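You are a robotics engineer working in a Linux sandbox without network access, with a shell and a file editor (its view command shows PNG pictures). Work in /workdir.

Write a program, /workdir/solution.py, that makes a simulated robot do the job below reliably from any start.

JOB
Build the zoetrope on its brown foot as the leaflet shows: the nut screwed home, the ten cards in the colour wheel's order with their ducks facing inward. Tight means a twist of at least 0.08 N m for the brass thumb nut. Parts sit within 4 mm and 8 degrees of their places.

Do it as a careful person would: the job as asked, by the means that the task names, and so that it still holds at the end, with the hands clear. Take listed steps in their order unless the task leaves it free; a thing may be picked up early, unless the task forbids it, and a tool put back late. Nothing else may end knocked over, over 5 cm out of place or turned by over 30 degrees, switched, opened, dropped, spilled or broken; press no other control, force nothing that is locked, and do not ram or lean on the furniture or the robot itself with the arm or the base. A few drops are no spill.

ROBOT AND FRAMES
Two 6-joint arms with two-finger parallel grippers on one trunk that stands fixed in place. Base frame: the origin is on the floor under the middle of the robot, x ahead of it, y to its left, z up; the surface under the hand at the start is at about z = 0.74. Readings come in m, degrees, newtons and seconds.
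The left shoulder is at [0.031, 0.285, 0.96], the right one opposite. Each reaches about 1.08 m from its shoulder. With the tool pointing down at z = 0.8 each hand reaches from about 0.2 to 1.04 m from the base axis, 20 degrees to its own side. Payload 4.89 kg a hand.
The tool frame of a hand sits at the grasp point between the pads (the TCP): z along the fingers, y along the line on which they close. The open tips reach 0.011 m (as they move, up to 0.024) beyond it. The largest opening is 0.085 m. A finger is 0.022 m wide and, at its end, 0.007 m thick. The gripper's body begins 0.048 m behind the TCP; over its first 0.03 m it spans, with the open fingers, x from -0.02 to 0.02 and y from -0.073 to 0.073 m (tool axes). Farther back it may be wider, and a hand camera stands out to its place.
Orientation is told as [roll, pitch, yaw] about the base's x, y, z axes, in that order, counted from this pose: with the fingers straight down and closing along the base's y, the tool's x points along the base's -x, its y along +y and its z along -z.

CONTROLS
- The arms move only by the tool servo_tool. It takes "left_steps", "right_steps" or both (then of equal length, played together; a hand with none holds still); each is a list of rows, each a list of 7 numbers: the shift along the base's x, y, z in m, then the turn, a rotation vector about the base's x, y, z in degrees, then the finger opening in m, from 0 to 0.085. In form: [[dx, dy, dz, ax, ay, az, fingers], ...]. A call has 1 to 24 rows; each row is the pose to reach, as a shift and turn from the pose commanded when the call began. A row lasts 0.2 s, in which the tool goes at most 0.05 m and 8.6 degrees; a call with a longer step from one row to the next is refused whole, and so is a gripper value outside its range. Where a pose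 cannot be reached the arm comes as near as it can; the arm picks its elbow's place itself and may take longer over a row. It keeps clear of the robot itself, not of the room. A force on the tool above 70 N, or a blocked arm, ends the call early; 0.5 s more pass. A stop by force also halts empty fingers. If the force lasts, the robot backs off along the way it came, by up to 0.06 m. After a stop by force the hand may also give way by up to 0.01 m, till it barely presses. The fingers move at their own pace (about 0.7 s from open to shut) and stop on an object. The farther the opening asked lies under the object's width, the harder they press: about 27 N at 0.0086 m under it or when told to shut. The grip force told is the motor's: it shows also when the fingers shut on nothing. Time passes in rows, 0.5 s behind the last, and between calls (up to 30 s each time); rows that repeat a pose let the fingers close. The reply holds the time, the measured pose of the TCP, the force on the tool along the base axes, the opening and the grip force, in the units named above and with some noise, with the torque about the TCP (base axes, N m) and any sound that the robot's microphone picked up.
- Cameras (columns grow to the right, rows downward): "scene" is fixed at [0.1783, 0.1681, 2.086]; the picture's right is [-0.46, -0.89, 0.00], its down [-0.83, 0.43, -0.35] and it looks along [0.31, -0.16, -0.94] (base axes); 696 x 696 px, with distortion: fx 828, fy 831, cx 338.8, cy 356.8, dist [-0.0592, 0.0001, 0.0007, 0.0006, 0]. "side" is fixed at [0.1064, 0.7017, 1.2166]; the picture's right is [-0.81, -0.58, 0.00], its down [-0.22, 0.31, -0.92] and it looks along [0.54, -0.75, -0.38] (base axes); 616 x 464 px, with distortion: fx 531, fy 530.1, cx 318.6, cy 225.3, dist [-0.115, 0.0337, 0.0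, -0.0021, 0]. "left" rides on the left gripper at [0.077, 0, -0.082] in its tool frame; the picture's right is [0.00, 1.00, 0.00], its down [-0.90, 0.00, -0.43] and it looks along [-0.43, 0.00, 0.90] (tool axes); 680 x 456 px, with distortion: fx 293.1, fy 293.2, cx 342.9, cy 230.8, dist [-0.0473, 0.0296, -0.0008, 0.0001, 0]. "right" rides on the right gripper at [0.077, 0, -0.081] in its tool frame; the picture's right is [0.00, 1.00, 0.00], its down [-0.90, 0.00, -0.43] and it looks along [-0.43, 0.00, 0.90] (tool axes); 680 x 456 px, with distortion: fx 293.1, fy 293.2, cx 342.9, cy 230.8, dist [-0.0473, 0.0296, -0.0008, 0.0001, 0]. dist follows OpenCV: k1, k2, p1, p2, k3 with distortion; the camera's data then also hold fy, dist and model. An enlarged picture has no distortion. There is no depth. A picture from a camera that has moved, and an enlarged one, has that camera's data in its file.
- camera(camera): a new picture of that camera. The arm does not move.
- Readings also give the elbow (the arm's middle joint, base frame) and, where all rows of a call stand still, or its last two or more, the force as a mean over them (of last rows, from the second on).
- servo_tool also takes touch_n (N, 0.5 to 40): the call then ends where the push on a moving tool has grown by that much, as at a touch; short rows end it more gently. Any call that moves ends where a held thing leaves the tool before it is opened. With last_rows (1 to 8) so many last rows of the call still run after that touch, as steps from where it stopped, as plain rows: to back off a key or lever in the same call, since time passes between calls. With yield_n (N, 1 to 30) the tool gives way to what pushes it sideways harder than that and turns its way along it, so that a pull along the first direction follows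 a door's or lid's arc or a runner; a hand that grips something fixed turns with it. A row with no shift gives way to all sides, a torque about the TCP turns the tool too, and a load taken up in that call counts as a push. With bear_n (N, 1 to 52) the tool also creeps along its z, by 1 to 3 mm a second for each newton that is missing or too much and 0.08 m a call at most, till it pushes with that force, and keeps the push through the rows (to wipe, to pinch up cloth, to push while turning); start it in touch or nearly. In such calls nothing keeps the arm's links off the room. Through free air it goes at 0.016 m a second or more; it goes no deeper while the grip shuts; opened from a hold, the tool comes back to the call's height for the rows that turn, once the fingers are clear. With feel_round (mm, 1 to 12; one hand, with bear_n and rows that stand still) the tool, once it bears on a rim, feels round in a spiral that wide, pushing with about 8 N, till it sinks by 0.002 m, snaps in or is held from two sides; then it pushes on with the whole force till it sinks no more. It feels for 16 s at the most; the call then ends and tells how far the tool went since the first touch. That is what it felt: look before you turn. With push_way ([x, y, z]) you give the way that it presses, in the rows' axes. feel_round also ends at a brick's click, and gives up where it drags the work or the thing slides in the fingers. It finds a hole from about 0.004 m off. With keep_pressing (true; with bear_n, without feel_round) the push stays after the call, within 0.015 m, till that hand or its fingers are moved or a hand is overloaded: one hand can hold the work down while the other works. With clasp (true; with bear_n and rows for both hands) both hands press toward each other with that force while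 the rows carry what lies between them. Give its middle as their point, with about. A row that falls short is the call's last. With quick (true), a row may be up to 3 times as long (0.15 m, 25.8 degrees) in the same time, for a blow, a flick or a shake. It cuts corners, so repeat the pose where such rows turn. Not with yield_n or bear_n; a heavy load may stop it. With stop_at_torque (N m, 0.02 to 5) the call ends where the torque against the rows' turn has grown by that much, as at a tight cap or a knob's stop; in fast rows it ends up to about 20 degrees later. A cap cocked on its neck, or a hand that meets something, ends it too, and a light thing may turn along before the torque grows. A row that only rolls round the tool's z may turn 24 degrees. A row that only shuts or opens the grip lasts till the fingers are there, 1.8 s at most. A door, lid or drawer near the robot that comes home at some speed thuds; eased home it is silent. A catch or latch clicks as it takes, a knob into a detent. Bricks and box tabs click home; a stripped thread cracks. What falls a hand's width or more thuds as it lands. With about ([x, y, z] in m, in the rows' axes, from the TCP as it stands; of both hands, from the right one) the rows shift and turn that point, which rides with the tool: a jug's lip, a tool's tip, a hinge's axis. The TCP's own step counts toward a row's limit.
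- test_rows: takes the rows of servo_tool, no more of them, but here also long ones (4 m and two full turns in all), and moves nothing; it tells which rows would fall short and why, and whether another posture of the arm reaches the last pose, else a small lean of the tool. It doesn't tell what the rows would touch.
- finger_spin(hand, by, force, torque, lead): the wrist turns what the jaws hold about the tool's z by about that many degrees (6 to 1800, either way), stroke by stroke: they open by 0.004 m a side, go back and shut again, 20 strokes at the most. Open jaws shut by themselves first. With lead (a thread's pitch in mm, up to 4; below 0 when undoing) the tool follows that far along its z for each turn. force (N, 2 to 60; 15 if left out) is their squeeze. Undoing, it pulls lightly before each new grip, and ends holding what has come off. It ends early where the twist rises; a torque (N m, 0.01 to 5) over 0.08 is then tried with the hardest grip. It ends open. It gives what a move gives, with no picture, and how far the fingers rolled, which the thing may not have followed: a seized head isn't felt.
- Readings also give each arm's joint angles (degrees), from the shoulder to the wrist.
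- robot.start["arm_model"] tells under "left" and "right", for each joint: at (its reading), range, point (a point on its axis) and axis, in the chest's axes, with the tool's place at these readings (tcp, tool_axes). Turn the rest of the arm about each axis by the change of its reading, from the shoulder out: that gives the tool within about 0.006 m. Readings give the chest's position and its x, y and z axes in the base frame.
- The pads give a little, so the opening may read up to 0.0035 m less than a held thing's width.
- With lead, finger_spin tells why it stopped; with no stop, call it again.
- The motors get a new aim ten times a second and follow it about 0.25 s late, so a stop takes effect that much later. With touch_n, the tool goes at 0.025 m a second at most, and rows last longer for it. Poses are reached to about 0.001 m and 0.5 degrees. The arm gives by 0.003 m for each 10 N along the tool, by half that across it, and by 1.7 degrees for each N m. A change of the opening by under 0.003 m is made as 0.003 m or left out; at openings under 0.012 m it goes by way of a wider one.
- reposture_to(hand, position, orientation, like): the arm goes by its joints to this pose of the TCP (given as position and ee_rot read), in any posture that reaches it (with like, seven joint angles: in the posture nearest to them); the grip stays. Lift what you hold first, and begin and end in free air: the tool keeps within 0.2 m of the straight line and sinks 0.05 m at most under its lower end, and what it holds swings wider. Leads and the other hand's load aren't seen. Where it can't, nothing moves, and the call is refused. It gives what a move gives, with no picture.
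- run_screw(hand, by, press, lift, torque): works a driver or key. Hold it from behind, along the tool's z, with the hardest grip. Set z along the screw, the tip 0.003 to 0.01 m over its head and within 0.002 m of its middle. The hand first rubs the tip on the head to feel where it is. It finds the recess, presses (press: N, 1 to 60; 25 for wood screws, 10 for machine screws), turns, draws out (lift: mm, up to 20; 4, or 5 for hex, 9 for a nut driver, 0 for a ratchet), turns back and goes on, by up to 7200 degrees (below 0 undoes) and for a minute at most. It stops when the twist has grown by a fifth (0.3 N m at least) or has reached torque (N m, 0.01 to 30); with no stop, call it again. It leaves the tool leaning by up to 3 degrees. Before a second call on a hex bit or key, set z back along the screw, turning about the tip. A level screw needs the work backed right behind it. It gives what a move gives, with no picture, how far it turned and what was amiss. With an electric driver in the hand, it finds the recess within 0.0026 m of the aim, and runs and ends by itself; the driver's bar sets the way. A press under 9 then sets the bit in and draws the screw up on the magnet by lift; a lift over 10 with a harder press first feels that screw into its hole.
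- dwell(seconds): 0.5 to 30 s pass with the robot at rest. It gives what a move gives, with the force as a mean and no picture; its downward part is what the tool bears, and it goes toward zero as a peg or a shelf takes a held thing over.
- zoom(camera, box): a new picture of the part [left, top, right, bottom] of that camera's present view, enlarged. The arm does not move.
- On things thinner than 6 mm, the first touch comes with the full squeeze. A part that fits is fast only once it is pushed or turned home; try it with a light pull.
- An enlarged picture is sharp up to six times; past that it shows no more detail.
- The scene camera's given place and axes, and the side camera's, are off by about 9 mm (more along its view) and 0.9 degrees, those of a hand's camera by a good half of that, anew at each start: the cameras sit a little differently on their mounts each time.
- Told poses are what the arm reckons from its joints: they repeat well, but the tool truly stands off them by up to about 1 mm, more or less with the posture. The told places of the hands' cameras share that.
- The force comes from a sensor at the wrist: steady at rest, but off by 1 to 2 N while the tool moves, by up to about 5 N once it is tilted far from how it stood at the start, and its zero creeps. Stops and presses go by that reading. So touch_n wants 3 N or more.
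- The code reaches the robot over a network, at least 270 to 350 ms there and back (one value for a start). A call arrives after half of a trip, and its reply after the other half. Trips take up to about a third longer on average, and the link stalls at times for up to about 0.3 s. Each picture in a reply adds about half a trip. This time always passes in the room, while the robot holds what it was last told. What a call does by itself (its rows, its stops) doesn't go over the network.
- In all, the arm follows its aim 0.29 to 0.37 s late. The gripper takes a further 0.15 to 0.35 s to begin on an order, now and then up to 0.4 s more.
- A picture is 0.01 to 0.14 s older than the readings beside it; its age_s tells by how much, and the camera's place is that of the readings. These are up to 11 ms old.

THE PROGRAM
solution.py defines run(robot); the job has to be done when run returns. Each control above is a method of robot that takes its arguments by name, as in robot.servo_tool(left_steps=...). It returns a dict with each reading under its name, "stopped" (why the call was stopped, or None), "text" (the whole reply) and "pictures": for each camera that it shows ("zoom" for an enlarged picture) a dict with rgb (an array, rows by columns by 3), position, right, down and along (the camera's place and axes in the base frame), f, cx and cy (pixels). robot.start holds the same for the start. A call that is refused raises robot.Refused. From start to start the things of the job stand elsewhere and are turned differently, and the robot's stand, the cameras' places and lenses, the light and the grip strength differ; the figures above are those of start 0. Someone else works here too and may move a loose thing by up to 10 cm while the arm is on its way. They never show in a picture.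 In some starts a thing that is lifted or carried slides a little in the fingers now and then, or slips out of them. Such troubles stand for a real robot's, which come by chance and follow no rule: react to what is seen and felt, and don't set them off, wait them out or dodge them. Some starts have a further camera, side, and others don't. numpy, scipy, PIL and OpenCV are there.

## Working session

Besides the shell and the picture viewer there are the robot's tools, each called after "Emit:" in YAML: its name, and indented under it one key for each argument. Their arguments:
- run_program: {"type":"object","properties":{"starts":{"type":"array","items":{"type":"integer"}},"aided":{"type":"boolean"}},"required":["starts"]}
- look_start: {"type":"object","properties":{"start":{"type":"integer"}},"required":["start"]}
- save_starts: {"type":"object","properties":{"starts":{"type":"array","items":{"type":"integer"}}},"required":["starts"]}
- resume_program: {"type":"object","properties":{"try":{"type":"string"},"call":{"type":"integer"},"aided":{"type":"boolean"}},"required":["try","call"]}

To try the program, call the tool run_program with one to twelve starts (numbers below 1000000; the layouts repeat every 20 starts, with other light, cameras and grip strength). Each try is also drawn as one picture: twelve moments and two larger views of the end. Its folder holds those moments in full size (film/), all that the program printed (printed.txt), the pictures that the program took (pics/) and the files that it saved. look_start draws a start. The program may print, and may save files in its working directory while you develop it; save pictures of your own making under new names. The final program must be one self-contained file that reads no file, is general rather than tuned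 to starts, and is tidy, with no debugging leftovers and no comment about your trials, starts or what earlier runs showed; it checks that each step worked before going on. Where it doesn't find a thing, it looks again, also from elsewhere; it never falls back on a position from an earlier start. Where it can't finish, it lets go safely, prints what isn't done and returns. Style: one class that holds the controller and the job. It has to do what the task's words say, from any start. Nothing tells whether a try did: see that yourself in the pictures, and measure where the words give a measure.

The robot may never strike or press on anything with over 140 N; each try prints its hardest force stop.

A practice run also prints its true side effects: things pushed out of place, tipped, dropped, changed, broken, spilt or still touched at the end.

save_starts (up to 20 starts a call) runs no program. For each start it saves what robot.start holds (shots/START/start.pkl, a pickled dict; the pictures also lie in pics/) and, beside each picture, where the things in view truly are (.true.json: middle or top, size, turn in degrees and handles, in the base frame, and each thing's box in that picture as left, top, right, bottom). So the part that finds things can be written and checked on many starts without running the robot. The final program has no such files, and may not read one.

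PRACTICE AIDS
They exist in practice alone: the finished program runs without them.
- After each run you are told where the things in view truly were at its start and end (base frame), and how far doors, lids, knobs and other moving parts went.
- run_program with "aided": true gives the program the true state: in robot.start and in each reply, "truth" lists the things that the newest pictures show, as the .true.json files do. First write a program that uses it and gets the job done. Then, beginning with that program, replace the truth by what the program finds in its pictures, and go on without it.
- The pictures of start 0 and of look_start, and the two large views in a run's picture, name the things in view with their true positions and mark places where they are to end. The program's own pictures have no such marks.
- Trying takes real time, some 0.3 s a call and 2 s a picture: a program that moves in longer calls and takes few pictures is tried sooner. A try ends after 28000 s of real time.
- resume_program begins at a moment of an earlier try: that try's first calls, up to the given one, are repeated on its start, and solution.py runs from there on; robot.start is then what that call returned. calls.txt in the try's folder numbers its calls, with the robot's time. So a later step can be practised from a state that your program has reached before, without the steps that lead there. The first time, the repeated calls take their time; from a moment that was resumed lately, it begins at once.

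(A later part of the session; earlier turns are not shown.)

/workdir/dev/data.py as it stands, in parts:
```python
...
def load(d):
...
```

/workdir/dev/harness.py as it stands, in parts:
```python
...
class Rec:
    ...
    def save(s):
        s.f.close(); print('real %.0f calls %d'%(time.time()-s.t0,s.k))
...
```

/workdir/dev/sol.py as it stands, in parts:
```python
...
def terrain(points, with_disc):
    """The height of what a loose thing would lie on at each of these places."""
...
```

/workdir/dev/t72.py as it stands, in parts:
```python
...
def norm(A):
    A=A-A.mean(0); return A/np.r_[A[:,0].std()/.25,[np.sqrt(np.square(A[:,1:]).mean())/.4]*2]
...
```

```bash
cd /workdir/runs; for s in 039_start5273 039_start5315; do echo $s; cat $s/printed.txt; awk '{printf "%s", substr($4,1,1)} END {print ""}' $s/calls.txt | fold -w 100; done; python3 - <<'E'
import json,glob,os,numpy as np
for s in ('039_start5273','039_start5315'):
    fs=sorted(glob.glob(f'/workdir/runs/{s}/pics/*_zoom.json'))
    print(s, ' '.join(f"{os.path.basename(f)[:3]}({json.load(open(f))['position'][1]:.2f},{json.load(open(f))['f']:.0f})" for f in fs))
E
```

```text
039_start5273
The zoetrope is built.
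sszszszszszsszsszszszszszsszsszszszszszzszzszzsssszzsssssssszzsszzszzssssszsssssssszzszzszzssssssszz
sszzzzsszzszzszzszzszzszzszzszzszzszzsszszszszszszszszszzzzszzzzszzzzszzzzszzszzszzszzszzszzszzszzsz
zszzszsssssssssszzzzszzsssszzsssssssszzsszzszzsssszzsssssssszzszssssssssssssssssssssssssssssssssssss
ssssssssssssssssssssssssssszzszzszzszzsszzszzszzszsssszsszzzssssssssszszsssszzzssssssssszszsssszzzss
ssssssszszsssszzzssssssszszsssszzzssssssssszszsssszzzssssssssszszsssszzzssssssszszsssszzzssssssssszs
zsssszzzssssssszszsssszzzsssssszsszzszzszszsssszszzszzsssssszzssszszzzsszzss
039_start5315
The zoetrope is built.
sszszszszszsszsszszszszszsszsszszszszszzszzszzsssszzssssssssszzsszzszzsssszsssssssszzsszzszzsssszzss
ssssssssszzsszzszzsssszzsssssssssszzszssssssssssssssssssssssssssssssssssssssssssssssssssssssssssszzs
zzszzszzszzszzszzszsssszsszzzssssssssszszsssszzzssssssszszsssszzzssssssszszssssszzzssssssszszsssszzz
ssssssssszszsssszzzssssssssszszssssssszzszzszzszzszzszzszzszzszzszzszzszsssssszzszzszzszzszzszzszzsz
zszzszzszssssssssssszzszzszzszzszzszsssssssssssssszzszzszsszzzssssssssszszsssszzzssssssszszsssszzzss
ssssszszsssszzzsssssszsszzszzszszsssszszzszzsssssszzssszszzzsszsssssssszszzzsszzss
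039_start5273 003(0.19,288) 006(0.08,288) 009(0.05,288) 011(0.11,288) 014(-0.00,288) 018(0.15,288) 022(-0.21,288) 025(-0.10,288) 027(-0.14,288) 030(-0.08,288) 033(-0.03,288) 037(-0.18,288) 041(-0.25,288) 043(-0.25,288) 046(-0.25,288) 048(-0.22,288) 051(-0.01,288) 052(-0.01,1240) 054(-0.10,288) 055(-0.10,1738) 058(-0.18,288) 059(-0.18,1400) 065(-0.05,288) 066(-0.05,868) 078(-0.01,288) 079(-0.01,1240) 083(0.18,288) 084(0.18,592) 086(0.19,288) 087(0.19,449) 095(0.02,288) 105(-0.01,288) 107(-0.01,1229) 109(0.11,288) 110(0.11,1744) 112(0.13,288) 113(0.13,1415) 123(-0.01,288) 124(-0.01,1240) 127(-0.02,288) 128(-0.02,1739) 129(-0.02,1695) 130(-0.02,1694) 134(0.14,288) 135(0.14,487) 137(0.09,288) 138(0.09,486) 141(-0.09,288) 142(-0.09,487) 144(-0.18,288) 145(-0.18,487) 147(-0.08,288) 148(-0.08,487) 151(-0.14,288) 152(-0.14,989) 154(-0.17,288) 155(-0.17,981) 157(-0.03,288) 158(-0.03,981) 161(0.13,288) 162(0.13,989) 164(0.11,288) 165(0.11,982) 169(0.21,288) 171(0.03,288) 173(0.07,288) 175(0.29,288) 177(-0.24,288) 180(-0.06,288) 182(-0.10,288) 184(-0.32,288) 187(-0.07,288) 188(-0.07,1744) 189(-0.07,1746) 190(-0.07,1738) 192(0.32,288) 193(0.32,1744) 194(0.32,1739) 195(0.32,1738) 197(0.28,288) 198(0.28,1744) 199(0.28,1744) 200(0.28,1694) 202(-0.02,288) 203(-0.02,978) 204(-0.02,1710) 205(-0.02,1694) 208(-0.21,288) 209(-0.21,468) 211(-0.21,288) 212(-0.21,486) 214(-0.06,288) 215(-0.06,487) 217(0.08,288) 218(0.08,486) 221(0.04,288) 222(0.04,451) 224(0.09,288) 225(0.09,1310) 227(0.02,288) 228(0.02,1325) 230(-0.16,288) 231(-0.16,1327) 234(-0.23,288) 235(-0.23,1336) 237(-0.11,288) 238(-0.11,1107) 240(-0.22,288) 253(0.17,288) 254(0.17,1744) 255(0.17,1744) 256(0.17,1712) 258(0.19,288) 259(0.19,1416) 264(0.02,288) 265(0.02,936) 275(-0.01,288) 276(-0.01,1253) 279(-0.14,288) 280(-0.14,1744) 283(-0.14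,288) 284(-0.14,1386) 289(-0.05,288) 290(-0.05,868) 300(-0.01,288) 301(-0.01,1241) 303(-0.04,288) 372(-0.02,288) 373(-0.02,1228) 376(0.46,288) 377(0.46,1149) 379(0.47,288) 380(0.47,1141) 382(0.32,288) 383(0.32,1149) 386(0.17,288) 387(0.17,1149) 389(0.20,288) 390(0.20,1149) 392(-0.02,288) 393(-0.02,539) 395(-0.27,288) 401(0.19,288) 404(-0.11,288) 405(-0.11,430) 406(0.19,1129) 416(0.19,1305) 419(-0.39,288) 424(-0.10,288) 425(-0.10,430) 426(0.19,1099) 436(0.19,1305) 438(-0.39,288) 444(-0.10,288) 445(-0.10,425) 446(0.19,1105) 456(0.19,1305) 458(-0.27,288) 464(-0.10,288) 465(-0.10,430) 466(0.19,1097) 474(0.19,1305) 476(-0.36,288) 481(-0.10,288) 482(-0.10,431) 483(0.19,1097) 494(0.19,1305) 496(-0.24,288) 501(-0.10,288) 502(-0.10,430) 503(0.19,1099) 513(0.19,1305) 516(-0.33,288) 521(-0.10,288) 522(-0.10,428) 523(0.19,1105) 531(0.19,1305) 533(-0.33,288) 538(-0.10,288) 539(-0.10,428) 540(0.19,1099) 551(0.19,1305) 553(-0.30,288) 558(-0.10,288) 559(-0.10,427) 560(0.19,1105) 568(0.19,1305) 571(-0.42,288) 576(-0.10,288) 577(-0.10,428) 578(0.19,1099) 585(0.19,1253) 588(-0.01,288) 589(-0.01,540) 591(-0.01,288) 592(-0.01,540) 594(0.29,288) 596(0.32,288) 601(-0.22,288) 604(0.08,288) 605(-0.22,531) 607(0.08,288) 608(-0.22,531) 615(0.08,288) 616(-0.22,599) 620(0.19,288) 622(-0.22,288) 623(0.19,584) 624(-0.22,582) 627(-0.01,288) 628(-0.01,540)
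039_start5315 003(0.19,288) 006(0.08,288) 009(0.05,288) 011(0.11,288) 014(-0.00,288) 018(0.15,288) 022(-0.22,288) 025(-0.10,288) 027(-0.13,288) 030(-0.07,288) 033(-0.03,288) 037(-0.18,288) 041(-0.24,288) 043(-0.24,288) 046(-0.24,288) 049(-0.22,288) 052(-0.01,288) 053(-0.01,1241) 055(-0.22,288) 056(-0.22,1738) 059(-0.22,288) 060(-0.22,1472) 066(-0.05,288) 067(-0.05,941) 080(-0.01,288) 081(-0.01,1254) 085(0.18,288) 086(0.18,599) 089(0.20,288) 090(0.20,458) 096(0.02,288) 107(-0.01,288) 108(-0.01,1240) 112(-0.10,288) 113(-0.10,1744) 115(-0.18,288) 116(-0.18,1399) 122(-0.05,288) 123(-0.05,960) 137(-0.01,288) 138(-0.01,1254) 142(0.17,288) 143(0.17,1744) 145(0.19,288) 146(0.19,1461) 152(0.02,288) 153(0.02,940) 165(-0.01,288) 166(-0.01,1240) 169(-0.09,288) 237(-0.01,288) 238(-0.01,1240) 240(0.20,288) 241(0.20,1141) 243(0.17,288) 244(0.17,1149) 246(0.32,288) 247(0.32,1142) 249(0.47,288) 250(0.47,1149) 253(0.46,288) 254(0.46,1149) 256(-0.01,288) 257(-0.01,542) 259(-0.27,288) 264(0.19,288) 268(-0.11,288) 269(-0.11,449) 270(0.19,1135) 280(0.19,1305) 283(-0.39,288) 288(-0.10,288) 289(-0.10,449) 290(0.19,1105) 299(0.19,1306) 301(-0.39,288) 306(-0.10,288) 307(-0.10,451) 308(0.19,1104) 317(0.19,1306) 319(-0.27,288) 325(-0.10,288) 326(-0.10,452) 327(0.19,1104) 336(0.19,1306) 338(-0.36,288) 343(-0.10,288) 344(-0.10,448) 345(0.19,1104) 356(0.19,1306) 358(-0.24,288) 363(-0.10,288) 364(-0.10,451) 365(0.19,1105) 376(0.19,1306) 378(-0.33,288) 387(-0.01,288) 388(-0.01,545) 390(-0.29,288) 391(-0.29,485) 393(-0.36,288) 394(-0.36,485) 396(-0.25,288) 397(-0.25,485) 399(-0.07,288) 400(-0.07,485) 402(-0.04,288) 403(-0.04,485) 405(-0.11,288) 406(-0.11,922) 409(-0.06,288) 410(-0.06,922) 412(-0.20,288) 413(-0.20,924) 415(-0.36,288) 416(-0.36,922) 418(-0.37,288) 419(-0.37,922) 421(-0.23,288) 429(-0.07,288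) 430(-0.07,486) 432(-0.09,288) 433(-0.09,485) 435(-0.27,288) 436(-0.27,486) 438(-0.39,288) 439(-0.39,487) 441(-0.32,288) 442(-0.32,483) 444(-0.37,288) 445(-0.37,922) 447(-0.36,288) 448(-0.36,928) 451(-0.20,288) 452(-0.20,922) 454(-0.06,288) 455(-0.06,922) 457(-0.11,288) 458(-0.11,922) 460(-0.23,288) 473(0.03,288) 474(0.03,485) 476(0.02,288) 477(0.02,486) 479(0.17,288) 480(0.17,485) 482(0.32,288) 483(0.32,487) 485(0.29,288) 486(0.29,487) 489(0.16,288) 504(-0.01,288) 505(-0.01,1252) 508(-0.01,288) 509(-0.01,542) 511(0.19,288) 514(-0.10,288) 515(-0.10,446) 516(0.19,1107) 526(0.19,1306) 528(-0.33,288) 533(-0.10,288) 534(-0.10,452) 535(0.19,1105) 544(0.19,1306) 546(-0.30,288) 551(-0.10,288) 552(-0.10,449) 553(0.19,1104) 561(0.19,1306) 563(-0.42,288) 569(-0.10,288) 570(-0.10,451) 571(0.19,1097) 578(0.19,1247) 581(-0.01,288) 582(-0.01,542) 584(-0.01,288) 585(-0.01,545) 587(0.33,288) 589(0.30,288) 594(-0.21,288) 596(0.08,288) 597(-0.21,534) 600(0.08,288) 601(-0.21,536) 608(0.08,288) 609(-0.21,602) 613(0.19,288) 615(-0.21,288) 616(0.19,584) 617(-0.21,588) 620(0.07,288) 629(0.19,288) 631(-0.21,288) 632(0.19,582) 633(-0.21,588) 637(-0.01,288) 638(-0.01,542)
```

```bash
cd /workdir/runs; python3 - <<'E'
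from PIL import Image, ImageDraw
L=[('039_start5273',i) for i in (110,112,113,123,124,152,225,231,240,253,254,259)]+[('039_start5315',i) for i in (378,388,406,421,447,460,480,489,509,616,620,632)]
W,H=400,268
im=Image.new('RGB',(W*4,H*6))
for k,(s,i) in enumerate(L):
    p=Image.open(f'{s}/pics/{i:03d}_zoom.png').convert('RGB').resize((W,H))
    ImageDraw.Draw(p).text((4,4),s[-4:]+' '+str(i),fill=(255,0,0))
    im.paste(p,((k%4)*W,(k//4)*H))
im.save('/tmp/m5273.png')
E
```

```text
(no output)
```

View /tmp/m5273.png

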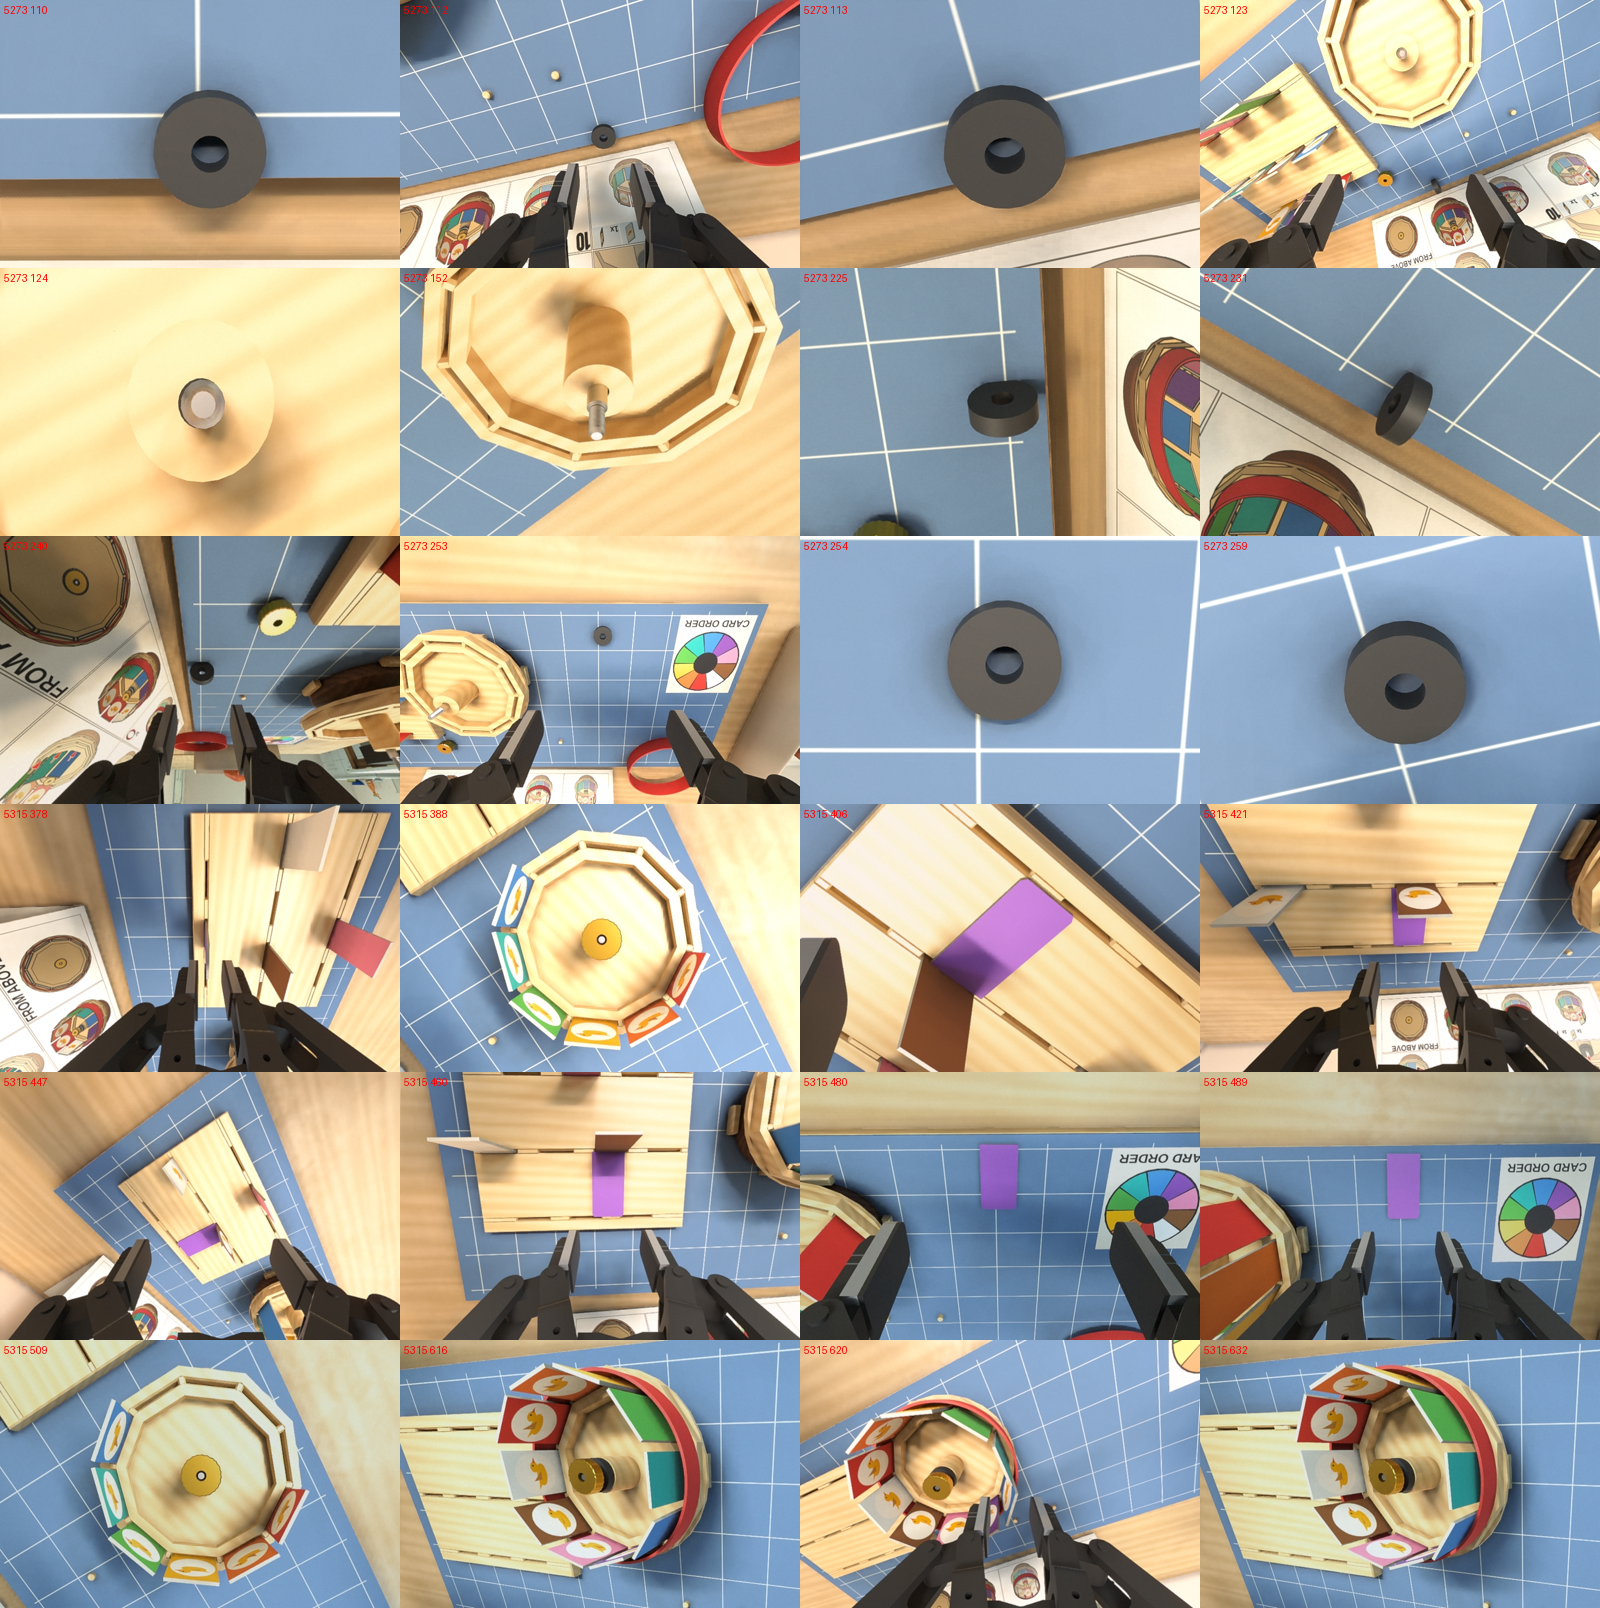

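```bash
cd /workdir/dev; cat data.py | head -40; cat harness.py; cat t68.py; ls /workdir/runs/03*/cards.pkl | wc -l; nproc; ls t7*.py; cat t70.py 2>/dev/null | head -40
```

```text
import pickle,glob,sys
from sol import *
from harness import Rec
np.set_printoptions(precision=4,suppress=True,linewidth=170)
def save(n,im): cv2.imwrite(n,np.clip(np.nan_to_num(im),0,255).astype(np.uint8)[...,::-1])
def tile(ims,cols,name='m.jpg'):
    h=max(i.shape[0] for i in ims); w=max(i.shape[1] for i in ims); M=np.zeros(((len(ims)+cols-1)//cols*h,cols*w,3),np.float32)
    for k,i in enumerate(ims): M[k//cols*h:k//cols*h+i.shape[0],k%cols*w:k%cols*w+i.shape[1]]=i if i.ndim==3 else i[...,None]
    save('/workdir/dev/'+name,M)
def small(im,s): return cv2.resize(np.nan_to_num(im),None,fx=s,fy=s,interpolation=cv2.INTER_AREA if s<1 else cv2.INTER_CUBIC)
def load(d):
    L=pickle.load(open(d+'/log.pkl','rb')); out,sv=pickle.load(open(d+'/views.pkl','rb')); V=[]
    for tag,h,k,P,T,truth in out:
        v=make_view(Rec.unpack(L[k][2])['pictures']['zoom']); v.pose=P; v.tool=T; v.tag=tag; v.hand=h
        C=np.array(truth['zoetrope foot']['centre'])+[0.06,0,0]; C[2]=0.756
        v.truth={n:{**t,'p':np.array(t['centre'])-C} for n,t in truth.items() if 'centre' in t}
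        w=[e[2][h+'_grip_width'] for e in L[:k] if h+'_grip_width' in e[2]][-1]
        v.hidden=np.zeros(v.rgb.shape[:2],np.float32)
        for box in finger_boxes(w):
            cv2.fillConvexPoly(v.hidden,cv2.convexHull(np.clip(project(v,apply(v.tool,box_corners(box))),-9999,9999).astype(np.int32)),1.0)
        v.white=V[-1].white if 'zoom' in tag else white_of(v)
        V.append(v)
    return V
RUNS=sorted(glob.glob('/workdir/runs/010_*'))
def draw(v,outline,P,col=(255,0,0),im=None):
    im=v.rgb.copy() if im is None else im
    for u in project(v,apply(P,outline[:,:3])):
        if np.abs(u).max()<2000: cv2.circle(im,(int(round(u[0])),int(round(u[1]))),1,col,-1)
    return im
import pickle, time, os, glob, json, numpy as np, cv2
def read_log(path):
    out=[]
    with open(path,'rb') as f:
        while True:
            try: e=pickle.load(f)
            except EOFError: return out
            if isinstance(e,list): return e
            out.append(e)
class Rec:
    """records replies; optionally replays the first n of an earlier log, then goes live"""
    def __init__(s,robot=None,replay=None,n=None,out='log.pkl'):
        s.r=robot; s.f=open(out,'wb') if robot is not None else None; s.k=0; s.t0=time.time()
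        s.old=read_log(replay) if replay else None
        s.n=n if n is not None else (len(s.old)-1 if s.old else 0)
        s.start=s.unpack(s.old[0][2]) if s.old else robot.start
        s.put(s.old[0] if s.old else ('start',{},s.pack(s.start))); s.truth={}; s.note(s.start)
        s.Refused=robot.Refused if robot is not None else type('Refused',(Exception,),{})
    def put(s,e):
        if s.f: pickle.dump(e,s.f); s.f.flush()
    def note(s,r):
        s.now=r.get('truth') or []
        for t in s.now: s.truth[t['name']]=t
        if s.f and s.k>s.n and any(w in r.get('text','') for w in('sound','heard','thud','crack','click')): print('SOUND',s.k,r['text'][-160:].replace('\n','|'))
    def pack(s,r):
        r=dict(r); r['pictures']={k:{**P,'rgb':cv2.imencode('.png',np.ascontiguousarray(P['rgb']),[cv2.IMWRITE_PNG_COMPRESSION,1])[1]} for k,P in (r.get('pictures') or {}).items()}; return r
    @staticmethod
    def unpack(r):
        r=dict(r); r['pictures']={k:{**P,'rgb':cv2.imdecode(P['rgb'],1)} for k,P in r['pictures'].items()}; return r
    def __getattr__(s,name):
        if name.startswith('__'): raise AttributeError(name)
        def f(**k):
            s.k+=1
            if s.old and s.k<=s.n:
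                e=s.old[s.k]
                if e[0]!=name: raise EOFError(f'replay diverged at {s.k}: {e[0]} recorded, {name} asked')
                s.put(e); r=s.unpack(e[2])
            elif s.r is None: raise EOFError('end of log')
            else:
                r=getattr(s.r,name)(**k); s.put((name,k,s.pack(r)))
            s.note(r); return r
        return f
    def save(s):
        s.f.close(); print('real %.0f calls %d'%(time.time()-s.t0,s.k))
class Dropper:
    """lets go of the held thing after so many further rows, as a slip would"""
    def __init__(s,robot): s.r=robot; s.start=robot.start; s.Refused=robot.Refused; s.left=None; s.w={}
    def __getattr__(s,name): return getattr(s.r,name)
    def servo_tool(s,**k):
        h='left' if 'left_steps' in k else 'right'; rows=k[h+'_steps']
        if s.left is not None and s.hand==h and rows[0][6]<s.w[h]:
            if s.left<len(rows):
                n=s.left; s.left=None; rows=rows+[rows[-1]]*3; grip=rows[0][6]
                rows=rows[:n]+[r[:6]+[max(.013,s.w[h]+.008)] for r in rows[n:n+3]]
                s.r.servo_tool(**{h+'_steps':rows[:24]}); r=dict(s.r.servo_tool(**{h+'_steps':[[0]*6+[grip]]*5})); r['stopped']='INJECTED drop'; s.w[h]=r[h+'_grip_width']; return r
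            s.left-=len(rows)
        r=s.r.servo_tool(**k); s.w[h]=r[h+'_grip_width']; return r
# replay: collects the drum close-ups with the truth, and the planner's states
import sys,pickle,copy,io,contextlib,types
sys.path.insert(0,'/workdir/dev')
import numpy as np
from harness import *
run=sys.argv[1]; n=run[:3]
G={}; exec(open(f'/workdir/dev/wrap{n}.py').read(),G); S=sys.modules['sol'+n]
def pk(v):
    v=copy.copy(v); v.rgb=v.rgb.astype(np.float16); v.hidden=v.hidden.astype(np.uint8); return v
r=Rec(None,f'/workdir/runs/{run}/log.pkl'); z=G['Z'](r); z.dropper=types.SimpleNamespace(); z.rng=np.random.default_rng(int(abs(r.start['left_position'][0])*1e6+abs(r.start['right_position'][1])*1e4))
src=open(f'/workdir/dev/wrap{n}.py').read(); exec([l for l in src.split('\n') if l.startswith('    z.cards=')][0].strip(),{**G,'z':z,'print':lambda *a:0})
drums=[]; plans=[]; cards=[]
def truth():
    T=[{**t,'p':np.array(t['centre'])-z.C()} for t in r.now if t['name']=='picture card']
    return T if len(T)==10 else None
old=S.cards_in_drum
def cd(view,axis):
    res=old(view,axis); drums.append((pk(view),axis,res,truth(),list(z.rack))); return res
S.cards_in_drum=cd
oldp=z.plan_rescue
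def pr(middle,sure):
    plans.append((r.k,middle,sure,copy.deepcopy({k:getattr(z,k) for k in 'rack standing axis board mount loose done failed'.split()}))); return oldp(middle,sure)
z.plan_rescue=pr
olds=S.search_card
def sc(views,colour,middle,likely,taken):
    res=olds(views,colour,middle,likely,taken); T=truth()
    cards.append((colour,middle,[pk(v) for v in views],T and T[list(S.COLOURS).index(colour)],T,likely,taken,res)); return res
S.search_card=sc
with contextlib.redirect_stdout(io.StringIO()):
    try: z.run()
    except EOFError as e: print(e,file=sys.stderr)
pickle.dump((drums,plans),open(f'/workdir/runs/{run}/drums.pkl','wb')); pickle.dump(cards,open(f'/workdir/runs/{run}/cards.pkl','wb')); print(run,len(drums),len(plans),r.k)
24
2
t7.py
t70.py
t71.py
t72.py
t73.py
t74.py
t75.py
t76.py
t77.py
from data import *
import io,contextlib,sol034
def mk(cls,st,**k):
    z=cls.__new__(cls); z.__dict__.update(st); z.__dict__.update(k); return z
def go(z,m,s):
    with contextlib.redirect_stdout(io.StringIO()): return z.plan_rescue(m,s)[0]
for f in sorted(glob.glob('/workdir/runs/03*/drums.pkl')):
    for k,m,s,st in pickle.load(open(f,'rb'))[1]:
        if m[1,3]>.1: continue
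        a=go(mk(sol034.Zoetrope,st),m,s)
        if a.room>.001: continue
        z=mk(Zoetrope,st); b=go(z,m,s); c=go(mk(Zoetrope,st,standing={}),m,s)
        d=lambda p:'%s %s %s %.1f'%(p.hand[0],p.name,tool_angles(p.tool).round().astype(int),1e3*z.clearance(p.hand,p.tool,opening_for(p.name),z.obstacles()))
        print(f[-14:-10],k,(m[:3,3]*1e3).round().astype(int),len(st['standing']),'| old',d(a),'| new',d(b),'| no cards',d(c)[:-4],'%.1f'%(c.room*1e3))
```

```bash
cd /workdir/dev; cat > t78.py <<'E'
from data import *
rows=[]
for f in sorted(glob.glob('/workdir/runs/03*/cards.pkl')):
    for colour,middle,V,t,T,likely,taken,res in pickle.load(open(f,'rb')):
        P,share=res
        if not t or share<.42 or np.linalg.norm(t['p']-P[:3,3])>.01: continue
        lean=np.degrees(np.arccos(abs(P[2,1])))
        true=abs(t['tilt']-90)
        if lean<14 or true<12:
            fl=terrain(P[None,:3,3],True)[0]
            rows.append((true,lean,np.degrees(np.arcsin(P[2,0])),np.degrees(np.arcsin(P[2,2])),(P[2,3]-fl)*1e3,(t['p'][2]-fl)*1e3,fl*1e3,share,colour,f[-14:-10],t['tilt']))
for r in sorted(rows): print('true %4.1f fit %4.1f cross %5.1f long %5.1f z %5.1f true z %5.1f floor %3.0f share %.2f %s %s %s'%r)
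E
timeout 500 python3 t78.py
```

```text
true  0.0 fit  0.0 cross   0.0 long   0.0 z   2.5 true z   1.0 floor  16 share 0.85 pink 4162 90
true  0.0 fit  0.0 cross   0.0 long  -0.0 z   2.4 true z   1.0 floor  16 share 0.84 pink 4214 90
true  0.0 fit  0.1 cross   0.0 long   0.1 z   2.7 true z   1.0 floor   0 share 0.95 purple 2058 90
true  0.0 fit  0.1 cross   0.1 long  -0.0 z   2.7 true z   1.0 floor   0 share 0.98 pink 2063 90
true  0.0 fit  0.1 cross   0.1 long  -0.0 z   2.7 true z   1.0 floor   0 share 0.93 purple 4256 90
true  0.0 fit  0.1 cross  -0.1 long  -0.0 z   2.7 true z   1.0 floor   0 share 0.95 purple 2058 90
true  0.0 fit  0.1 cross   0.1 long  -0.0 z   2.1 true z   1.0 floor  16 share 0.75 teal 4139 90
true  0.0 fit  0.1 cross   0.1 long   0.1 z   2.6 true z   1.0 floor   0 share 0.86 red 4155 90
true  0.0 fit  0.1 cross  -0.1 long   0.1 z   2.5 true z   1.0 floor   0 share 0.96 red 4214 90
true  0.0 fit  0.1 cross   0.1 long   0.0 z   2.5 true z   1.0 floor   0 share 0.88 teal 4256 90
true  0.0 fit  0.1 cross  -0.1 long  -0.1 z   2.6 true z   1.0 floor   0 share 0.88 blue 4126 90
true  0.0 fit  0.1 cross  -0.1 long  -0.1 z   1.6 true z   1.0 floor  16 share 0.87 teal 4101 90
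true  0.0 fit  0.1 cross  -0.1 long  -0.0 z   2.6 true z   1.0 floor   0 share 0.96 pink 4190 90
true  0.0 fit  0.1 cross  -0.1 long   0.0 z   2.6 true z   1.0 floor  16 share 0.84 pink 4177 90
true  0.0 fit  0.1 cross   0.1 long  -0.1 z   2.6 true z   1.0 floor   0 share 0.90 teal 2058 90
true  0.0 fit  0.1 cross   0.1 long  -0.1 z   2.6 true z   1.0 floor   0 share 0.96 teal 4188 90
true  0.0 fit  0.1 cross  -0.0 long   0.1 z   2.6 true z   1.0 floor   0 share 0.95 teal 4139 90
true  0.0 fit  0.1 cross  -0.1 long   0.1 z   2.7 true z   1.0 floor   0 share 0.95 purple 2082 90
true  0.0 fit  0.1 cross   0.0 long  -0.1 z   2.5 true z   1.0 floor   0 share 0.95 teal 4177 90
true  0.0 fit  0.1 cross  -0.1 long  -0.1 z   2.5 true z   1.0 floor   0 share 0.85 purple 4225 90
true  0.0 fit  0.1 cross   0.0 long   0.1 z   2.5 true z   1.0 floor   0 share 0.96 pink 4225 90
true  0.0 fit  0.2 cross   0.1 long  -0.1 z   2.4 true z   1.0 floor  16 share 0.79 teal 2092 90
true  0.0 fit  0.2 cross  -0.1 long   0.2 z   2.5 true z   1.0 floor   0 share 0.93 teal 4231 90
true  0.0 fit  0.2 cross   0.1 long  -0.1 z   2.6 true z   1.0 floor   0 share 0.98 pink 4190 90
true  0.0 fit  0.2 cross  -0.0 long   0.2 z   2.5 true z   1.0 floor   0 share 0.97 teal 4139 90
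true  0.0 fit  0.2 cross  -0.1 long  -0.1 z   2.5 true z   1.0 floor   0 share 0.86 red 4190 90
true  0.0 fit  0.2 cross  -0.1 long   0.1 z   2.6 true z   1.0 floor   0 share 0.95 teal 4101 90
true  0.0 fit  0.2 cross   0.1 long  -0.2 z   2.5 true z   1.0 floor   0 share 0.95 teal 4101 90
true  0.0 fit  0.2 cross   0.1 long  -0.1 z   2.7 true z   1.0 floor   0 share 0.73 teal 4231 90
true  0.0 fit  0.2 cross  -0.1 long   0.1 z   2.6 true z   1.0 floor   0 share 0.98 purple 4256 90
true  0.0 fit  0.2 cross  -0.2 long   0.1 z   2.5 true z   1.0 floor   0 share 0.95 teal 4177 90
true  0.0 fit  0.2 cross  -0.1 long   0.1 z   2.7 true z   1.0 floor   0 share 0.95 purple 4188 90
true  0.0 fit  0.2 cross  -0.1 long   0.1 z   2.7 true z   1.0 floor   0 share 0.96 yellow 4126 90
true  0.0 fit  0.2 cross  -0.2 long   0.1 z   2.6 true z   1.0 floor   0 share 0.98 orange 2058 90
true  0.0 fit  0.2 cross   0.2 long  -0.1 z   2.6 true z   1.0 floor   0 share 0.87 blue 4177 90
true  0.0 fit  0.2 cross  -0.2 long   0.1 z   2.6 true z   1.0 floor   0 share 0.95 teal 4214 90
true  0.0 fit  0.2 cross  -0.2 long   0.1 z   2.7 true z   1.0 floor   0 share 0.91 yellow 4177 90
true  0.0 fit  0.2 cross  -0.2 long   0.2 z   2.6 true z   1.0 floor   0 share 0.95 teal 2092 90
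true  0.0 fit  0.3 cross  -0.2 long   0.1 z   2.6 true z   1.0 floor   0 share 0.94 teal 4231 90
true  0.0 fit  0.3 cross  -0.3 long  -0.0 z   2.6 true z   1.0 floor   0 share 0.78 teal 2058 90
true  0.0 fit  0.3 cross   0.2 long  -0.2 z   2.4 true z   1.0 floor   0 share 0.88 green 4256 90
true  0.0 fit  0.3 cross   0.2 long  -0.2 z   2.5 true z   1.0 floor  16 share 0.79 orange 2058 90
true  0.0 fit  0.3 cross  -0.3 long  -0.1 z   2.7 true z   1.0 floor   0 share 0.93 orange 4203 90
true  0.0 fit  0.3 cross   0.3 long  -0.1 z   2.7 true z   1.0 floor   0 share 0.90 pink 4225 90
true  0.0 fit  0.3 cross   0.2 long  -0.2 z   2.5 true z   1.0 floor   0 share 0.73 teal 4231 90
true  0.0 fit  0.3 cross  -0.3 long   0.2 z   2.6 true z   1.0 floor  16 share 0.88 white 2092 90
true  0.0 fit  0.3 cross   0.3 long   0.1 z   2.5 true z   1.0 floor   0 share 0.95 teal 4203 90
true  0.0 fit  0.3 cross   0.0 long  -0.3 z   2.5 true z   1.0 floor  16 share 0.78 orange 2058 90
true  0.0 fit  0.4 cross  -0.1 long   0.4 z   2.6 true z   1.0 floor   0 share 0.96 yellow 4126 90
true  0.0 fit  0.4 cross  -0.3 long  -0.2 z   2.7 true z   1.0 floor   0 share 0.97 yellow 4126 90
true  0.0 fit  0.4 cross   0.2 long  -0.3 z   2.4 true z   1.0 floor   0 share 0.90 green 4188 90
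true  0.0 fit  0.4 cross  -0.4 long  -0.1 z   2.5 true z   1.0 floor  16 share 0.88 white 4139 90
true  0.0 fit  0.4 cross  -0.4 long  -0.0 z   2.7 true z   1.0 floor   0 share 0.95 orange 2048 90
true  0.0 fit  0.4 cross   0.4 long  -0.1 z   2.8 true z   1.0 floor   0 share 0.96 white 4139 90
true  0.0 fit  0.4 cross  -0.4 long  -0.0 z   2.6 true z   1.0 floor   0 share 0.96 orange 4139 90
true  0.0 fit  0.4 cross  -0.1 long  -0.4 z   2.6 true z   1.0 floor   0 share 0.98 pink 4177 90
true  0.0 fit  0.4 cross   0.4 long   0.2 z   2.5 true z   1.0 floor  16 share 0.83 pink 4177 90
true  0.0 fit  0.4 cross  -0.3 long   0.2 z   2.5 true z   1.0 floor   0 share 0.89 teal 4155 90
true  0.0 fit  0.4 cross   0.4 long  -0.1 z   2.6 true z   1.0 floor   0 share 0.88 teal 2018 90
true  0.0 fit  0.4 cross  -0.4 long  -0.2 z   2.7 true z   1.0 floor  16 share 0.81 pink 2018 90
true  0.0 fit  0.4 cross  -0.4 long  -0.1 z   2.7 true z   1.0 floor   0 share 0.96 pink 4126 90
true  0.0 fit  0.4 cross  -0.4 long  -0.2 z   2.6 true z   1.0 floor   0 share 0.97 orange 2058 90
true  0.0 fit  0.5 cross   0.4 long   0.3 z   2.4 true z   1.0 floor   0 share 0.86 teal 4155 90
true  0.0 fit  0.5 cross   0.5 long  -0.0 z   2.7 true z   1.0 floor   0 share 0.96 yellow 4190 90
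true  0.0 fit  0.5 cross  -0.1 long   0.5 z   2.7 true z   1.0 floor   0 share 0.96 yellow 4177 90
true  0.0 fit  0.6 cross   0.5 long   0.2 z   2.5 true z   1.0 floor  16 share 0.73 pink 4214 90
true  0.0 fit  0.6 cross   0.6 long  -0.1 z   2.4 true z   1.0 floor  16 share 0.69 purple 4256 90
true  0.0 fit  0.6 cross  -0.6 long  -0.0 z   2.8 true z   1.0 floor   0 share 0.94 yellow 2048 90
true  0.0 fit  0.7 cross   0.6 long  -0.4 z   1.3 true z   1.0 floor  16 share 0.89 teal 4177 90
true  0.0 fit  0.7 cross   0.5 long   0.5 z   2.3 true z   1.0 floor   0 share 0.80 red 4155 90
true  0.0 fit  0.7 cross   0.6 long  -0.4 z   2.4 true z   1.0 floor  16 share 0.79 green 4188 90
true  0.0 fit  0.7 cross   0.7 long  -0.1 z   2.6 true z   1.0 floor   0 share 0.69 yellow 4126 90
true  0.0 fit  0.8 cross   0.7 long  -0.1 z   2.7 true z   1.0 floor   0 share 0.69 yellow 4126 90
true  0.0 fit  0.8 cross   0.8 long  -0.1 z   2.6 true z   1.0 floor   0 share 0.69 yellow 4126 90
true  0.0 fit  0.8 cross  -0.8 long   0.1 z   2.6 true z   1.0 floor   0 share 0.69 yellow 4126 90
true  0.0 fit  0.8 cross  -0.8 long   0.1 z   2.6 true z   1.0 floor   0 share 0.69 yellow 4126 90
true  0.0 fit  0.8 cross  -0.8 long   0.0 z   2.7 true z   1.0 floor   0 share 0.62 orange 4203 90
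true  0.0 fit  0.8 cross  -0.8 long   0.0 z   2.6 true z   1.0 floor   0 share 0.72 purple 4225 90
true  0.0 fit  0.9 cross   0.9 long   0.1 z   2.9 true z   1.0 floor   0 share 0.66 purple 4225 90
true  0.0 fit  0.9 cross  -0.7 long   0.5 z   2.2 true z   1.0 floor  16 share 0.79 teal 2092 90
true  0.0 fit  0.9 cross   0.9 long   0.0 z   2.6 true z   1.0 floor   0 share 0.95 yellow 2048 90
true  0.0 fit  0.9 cross  -0.5 long  -0.8 z   1.9 true z   1.0 floor   0 share 0.80 red 4162 90
true  0.0 fit  0.9 cross  -0.9 long   0.3 z   1.9 true z   1.0 floor  16 share 0.81 teal 4188 90
true  0.0 fit  1.0 cross  -0.9 long  -0.1 z   2.4 true z   1.0 floor   0 share 0.85 red 4231 90
true  0.0 fit  1.0 cross  -1.0 long  -0.1 z   2.4 true z   1.0 floor   0 share 0.84 red 4155 90
true  0.0 fit  1.1 cross  -0.8 long   0.7 z   2.0 true z   1.0 floor   0 share 0.80 red 4190 90
true  0.0 fit  1.1 cross   0.9 long  -0.6 z   2.1 true z   1.0 floor   0 share 0.80 red 4190 90
true  0.0 fit  1.1 cross  -1.0 long   0.4 z   2.3 true z   1.0 floor  16 share 0.76 green 4256 90
true  0.0 fit  1.1 cross   0.5 long  -1.0 z   1.4 true z   1.0 floor  16 share 0.70 purple 4225 90
true  0.0 fit  1.2 cross   1.1 long  -0.3 z   2.9 true z   1.0 floor   0 share 0.85 pink 2018 90
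true  0.0 fit  1.2 cross  -0.9 long  -0.7 z   2.2 true z   1.0 floor  16 share 0.76 teal 4139 90
true  0.0 fit  1.4 cross  -1.4 long  -0.1 z   2.6 true z   1.0 floor   0 share 0.65 yellow 4126 90
true  0.0 fit  1.4 cross  -1.3 long   0.5 z   2.8 true z   1.0 floor   0 share 0.65 yellow 4126 90
true  0.0 fit  1.4 cross  -1.4 long   0.4 z   2.8 true z   1.0 floor   0 share 0.66 yellow 4126 90
true  0.0 fit  1.4 cross  -1.1 long  -0.9 z   1.8 true z   1.0 floor   0 share 0.71 yellow 4177 90
true  0.0 fit  1.4 cross   1.4 long  -0.3 z   2.8 true z   1.0 floor   0 share 0.66 yellow 4126 90
true  0.0 fit  1.5 cross   1.4 long  -0.4 z   2.8 true z   1.0 floor   0 share 0.66 yellow 4126 90
true  0.0 fit  1.6 cross   1.3 long  -0.9 z   1.9 true z   1.0 floor  16 share 0.85 teal 4203 90
true  0.0 fit  1.6 cross  -1.6 long   0.1 z   2.5 true z   1.0 floor  16 share 0.66 purple 4256 90
true  0.0 fit  1.6 cross  -1.6 long  -0.3 z   1.9 true z   1.0 floor  16 share 0.71 red 4155 90
true  0.0 fit  1.6 cross  -1.6 long   0.1 z   2.6 true z   1.0 floor   0 share 0.78 red 4214 90
true  0.0 fit  1.7 cross   1.4 long   0.9 z   2.2 true z   1.0 floor   0 share 0.71 pink 4225 90
true  0.0 fit  1.8 cross   1.8 long  -0.2 z   2.4 true z   1.0 floor  16 share 0.73 red 4155 90
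true  0.0 fit  1.8 cross   1.8 long   0.1 z   2.1 true z   1.0 floor  16 share 0.68 red 4162 90
true  0.0 fit  2.0 cross   2.0 long   0.2 z   2.5 true z   1.0 floor   0 share 0.62 orange 4203 90
true  0.0 fit  2.2 cross   2.2 long  -0.1 z   2.3 true z   1.0 floor  16 share 0.62 red 4162 90
true  0.0 fit  2.3 cross   2.3 long  -0.2 z   1.3 true z   1.0 floor   0 share 0.74 red 4155 90
true  0.0 fit  2.4 cross  -2.4 long   0.3 z   2.3 true z   1.0 floor  16 share 0.71 purple 4225 90
true  0.0 fit  2.4 cross  -2.4 long   0.0 z   2.4 true z   1.0 floor  16 share 0.71 red 4162 90
true  0.0 fit  2.4 cross   2.4 long  -0.0 z   2.4 true z   1.0 floor  16 share 0.71 red 4162 90
true  0.0 fit  2.4 cross  -2.4 long   0.1 z   2.3 true z   1.0 floor  16 share 0.66 red 4162 90
true  0.0 fit  2.5 cross   2.4 long  -0.1 z   2.3 true z   1.0 floor  16 share 0.64 red 4162 90
true  0.0 fit  2.5 cross  -2.5 long  -0.0 z   2.1 true z   1.0 floor  16 share 0.63 red 4162 90
true  0.0 fit  2.5 cross   2.5 long  -0.1 z   2.3 true z   1.0 floor  16 share 0.70 red 4162 90
true  0.0 fit  2.5 cross  -2.5 long   0.0 z   2.2 true z   1.0 floor  16 share 0.63 red 4162 90
true  0.0 fit  2.7 cross  -2.6 long   0.4 z   2.4 true z   1.0 floor  16 share 0.70 red 4162 90
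true  0.0 fit  2.7 cross   2.7 long  -0.0 z   2.4 true z   1.0 floor  16 share 0.70 red 4162 90
true  0.0 fit  2.7 cross  -2.7 long  -0.0 z   2.4 true z   1.0 floor  16 share 0.68 red 4162 90
true  0.0 fit  2.9 cross   2.9 long   0.0 z   2.1 true z   1.0 floor  16 share 0.66 green 4188 90
true  0.0 fit  3.0 cross   3.0 long  -0.2 z   2.1 true z   1.0 floor  16 share 0.65 green 4256 90
true  0.0 fit 10.5 cross  10.5 long  -0.1 z   6.0 true z   5.0 floor   0 share 0.71 teal 4256 90
true  0.0 fit 10.9 cross -10.9 long   0.1 z   5.9 true z   5.0 floor   0 share 0.52 teal 4256 90
true  0.0 fit 11.1 cross -11.1 long  -0.0 z   6.0 true z   5.0 floor   0 share 0.71 teal 4256 90
true  0.0 fit 11.7 cross -11.7 long  -0.0 z   6.1 true z   5.0 floor   0 share 0.71 teal 4256 90
true  0.0 fit 89.5 cross -89.5 long  -0.1 z  17.9 true z  18.0 floor   0 share 0.66 teal 4155 90
true  0.0 fit 89.6 cross -89.6 long   0.0 z  18.0 true z  18.0 floor   0 share 0.63 teal 4155 90
true  0.0 fit 90.0 cross -89.4 long   0.6 z  15.8 true z  18.0 floor   0 share 0.59 blue 4126 90
true  4.0 fit  6.3 cross  -5.1 long   3.6 z   6.4 true z   5.0 floor   0 share 0.79 teal 4256 86
true  4.0 fit  6.7 cross  -5.7 long   3.6 z   6.4 true z   5.0 floor   0 share 0.73 teal 4256 86
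true  7.0 fit 10.2 cross  -8.2 long  -6.0 z  10.6 true z   9.0 floor   0 share 0.59 pink 4126 97
true  7.0 fit 14.1 cross  12.4 long   6.6 z  10.9 true z   9.0 floor   0 share 0.68 pink 4126 97
true  8.0 fit 10.3 cross  -6.9 long   7.6 z  10.4 true z  10.0 floor   0 share 0.64 yellow 4126 98
true  8.0 fit 10.3 cross  -6.8 long   7.6 z  10.3 true z  10.0 floor   0 share 0.63 yellow 4126 98
true  8.0 fit 10.3 cross   6.8 long  -7.7 z  10.2 true z  10.0 floor   0 share 0.60 yellow 4126 98
true  8.0 fit 10.3 cross  -7.0 long   7.6 z  10.4 true z  10.0 floor   0 share 0.59 yellow 4126 98
true  8.0 fit 10.4 cross   6.8 long  -7.8 z  10.4 true z  10.0 floor   0 share 0.61 yellow 4126 98
true  8.0 fit 10.4 cross   7.1 long  -7.5 z  10.5 true z  10.0 floor   0 share 0.57 yellow 4126 98
true  8.0 fit 10.9 cross   7.7 long  -7.7 z  10.8 true z  10.0 floor   0 share 0.65 yellow 4126 98
true  8.0 fit 11.0 cross   7.8 long  -7.8 z  10.8 true z  10.0 floor   0 share 0.64 yellow 4126 98
true  8.0 fit 11.0 cross  -7.8 long   7.8 z  10.8 true z  10.0 floor   0 share 0.66 yellow 4126 98
true  8.0 fit 11.6 cross   8.6 long  -7.7 z  10.9 true z  10.0 floor   0 share 0.65 yellow 4126 98
true  8.0 fit 13.5 cross  11.3 long  -7.4 z  11.2 true z  10.0 floor   0 share 0.66 yellow 4126 98
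true  8.0 fit 13.8 cross -11.5 long   7.5 z  11.1 true z  10.0 floor   0 share 0.67 yellow 4126 98
```

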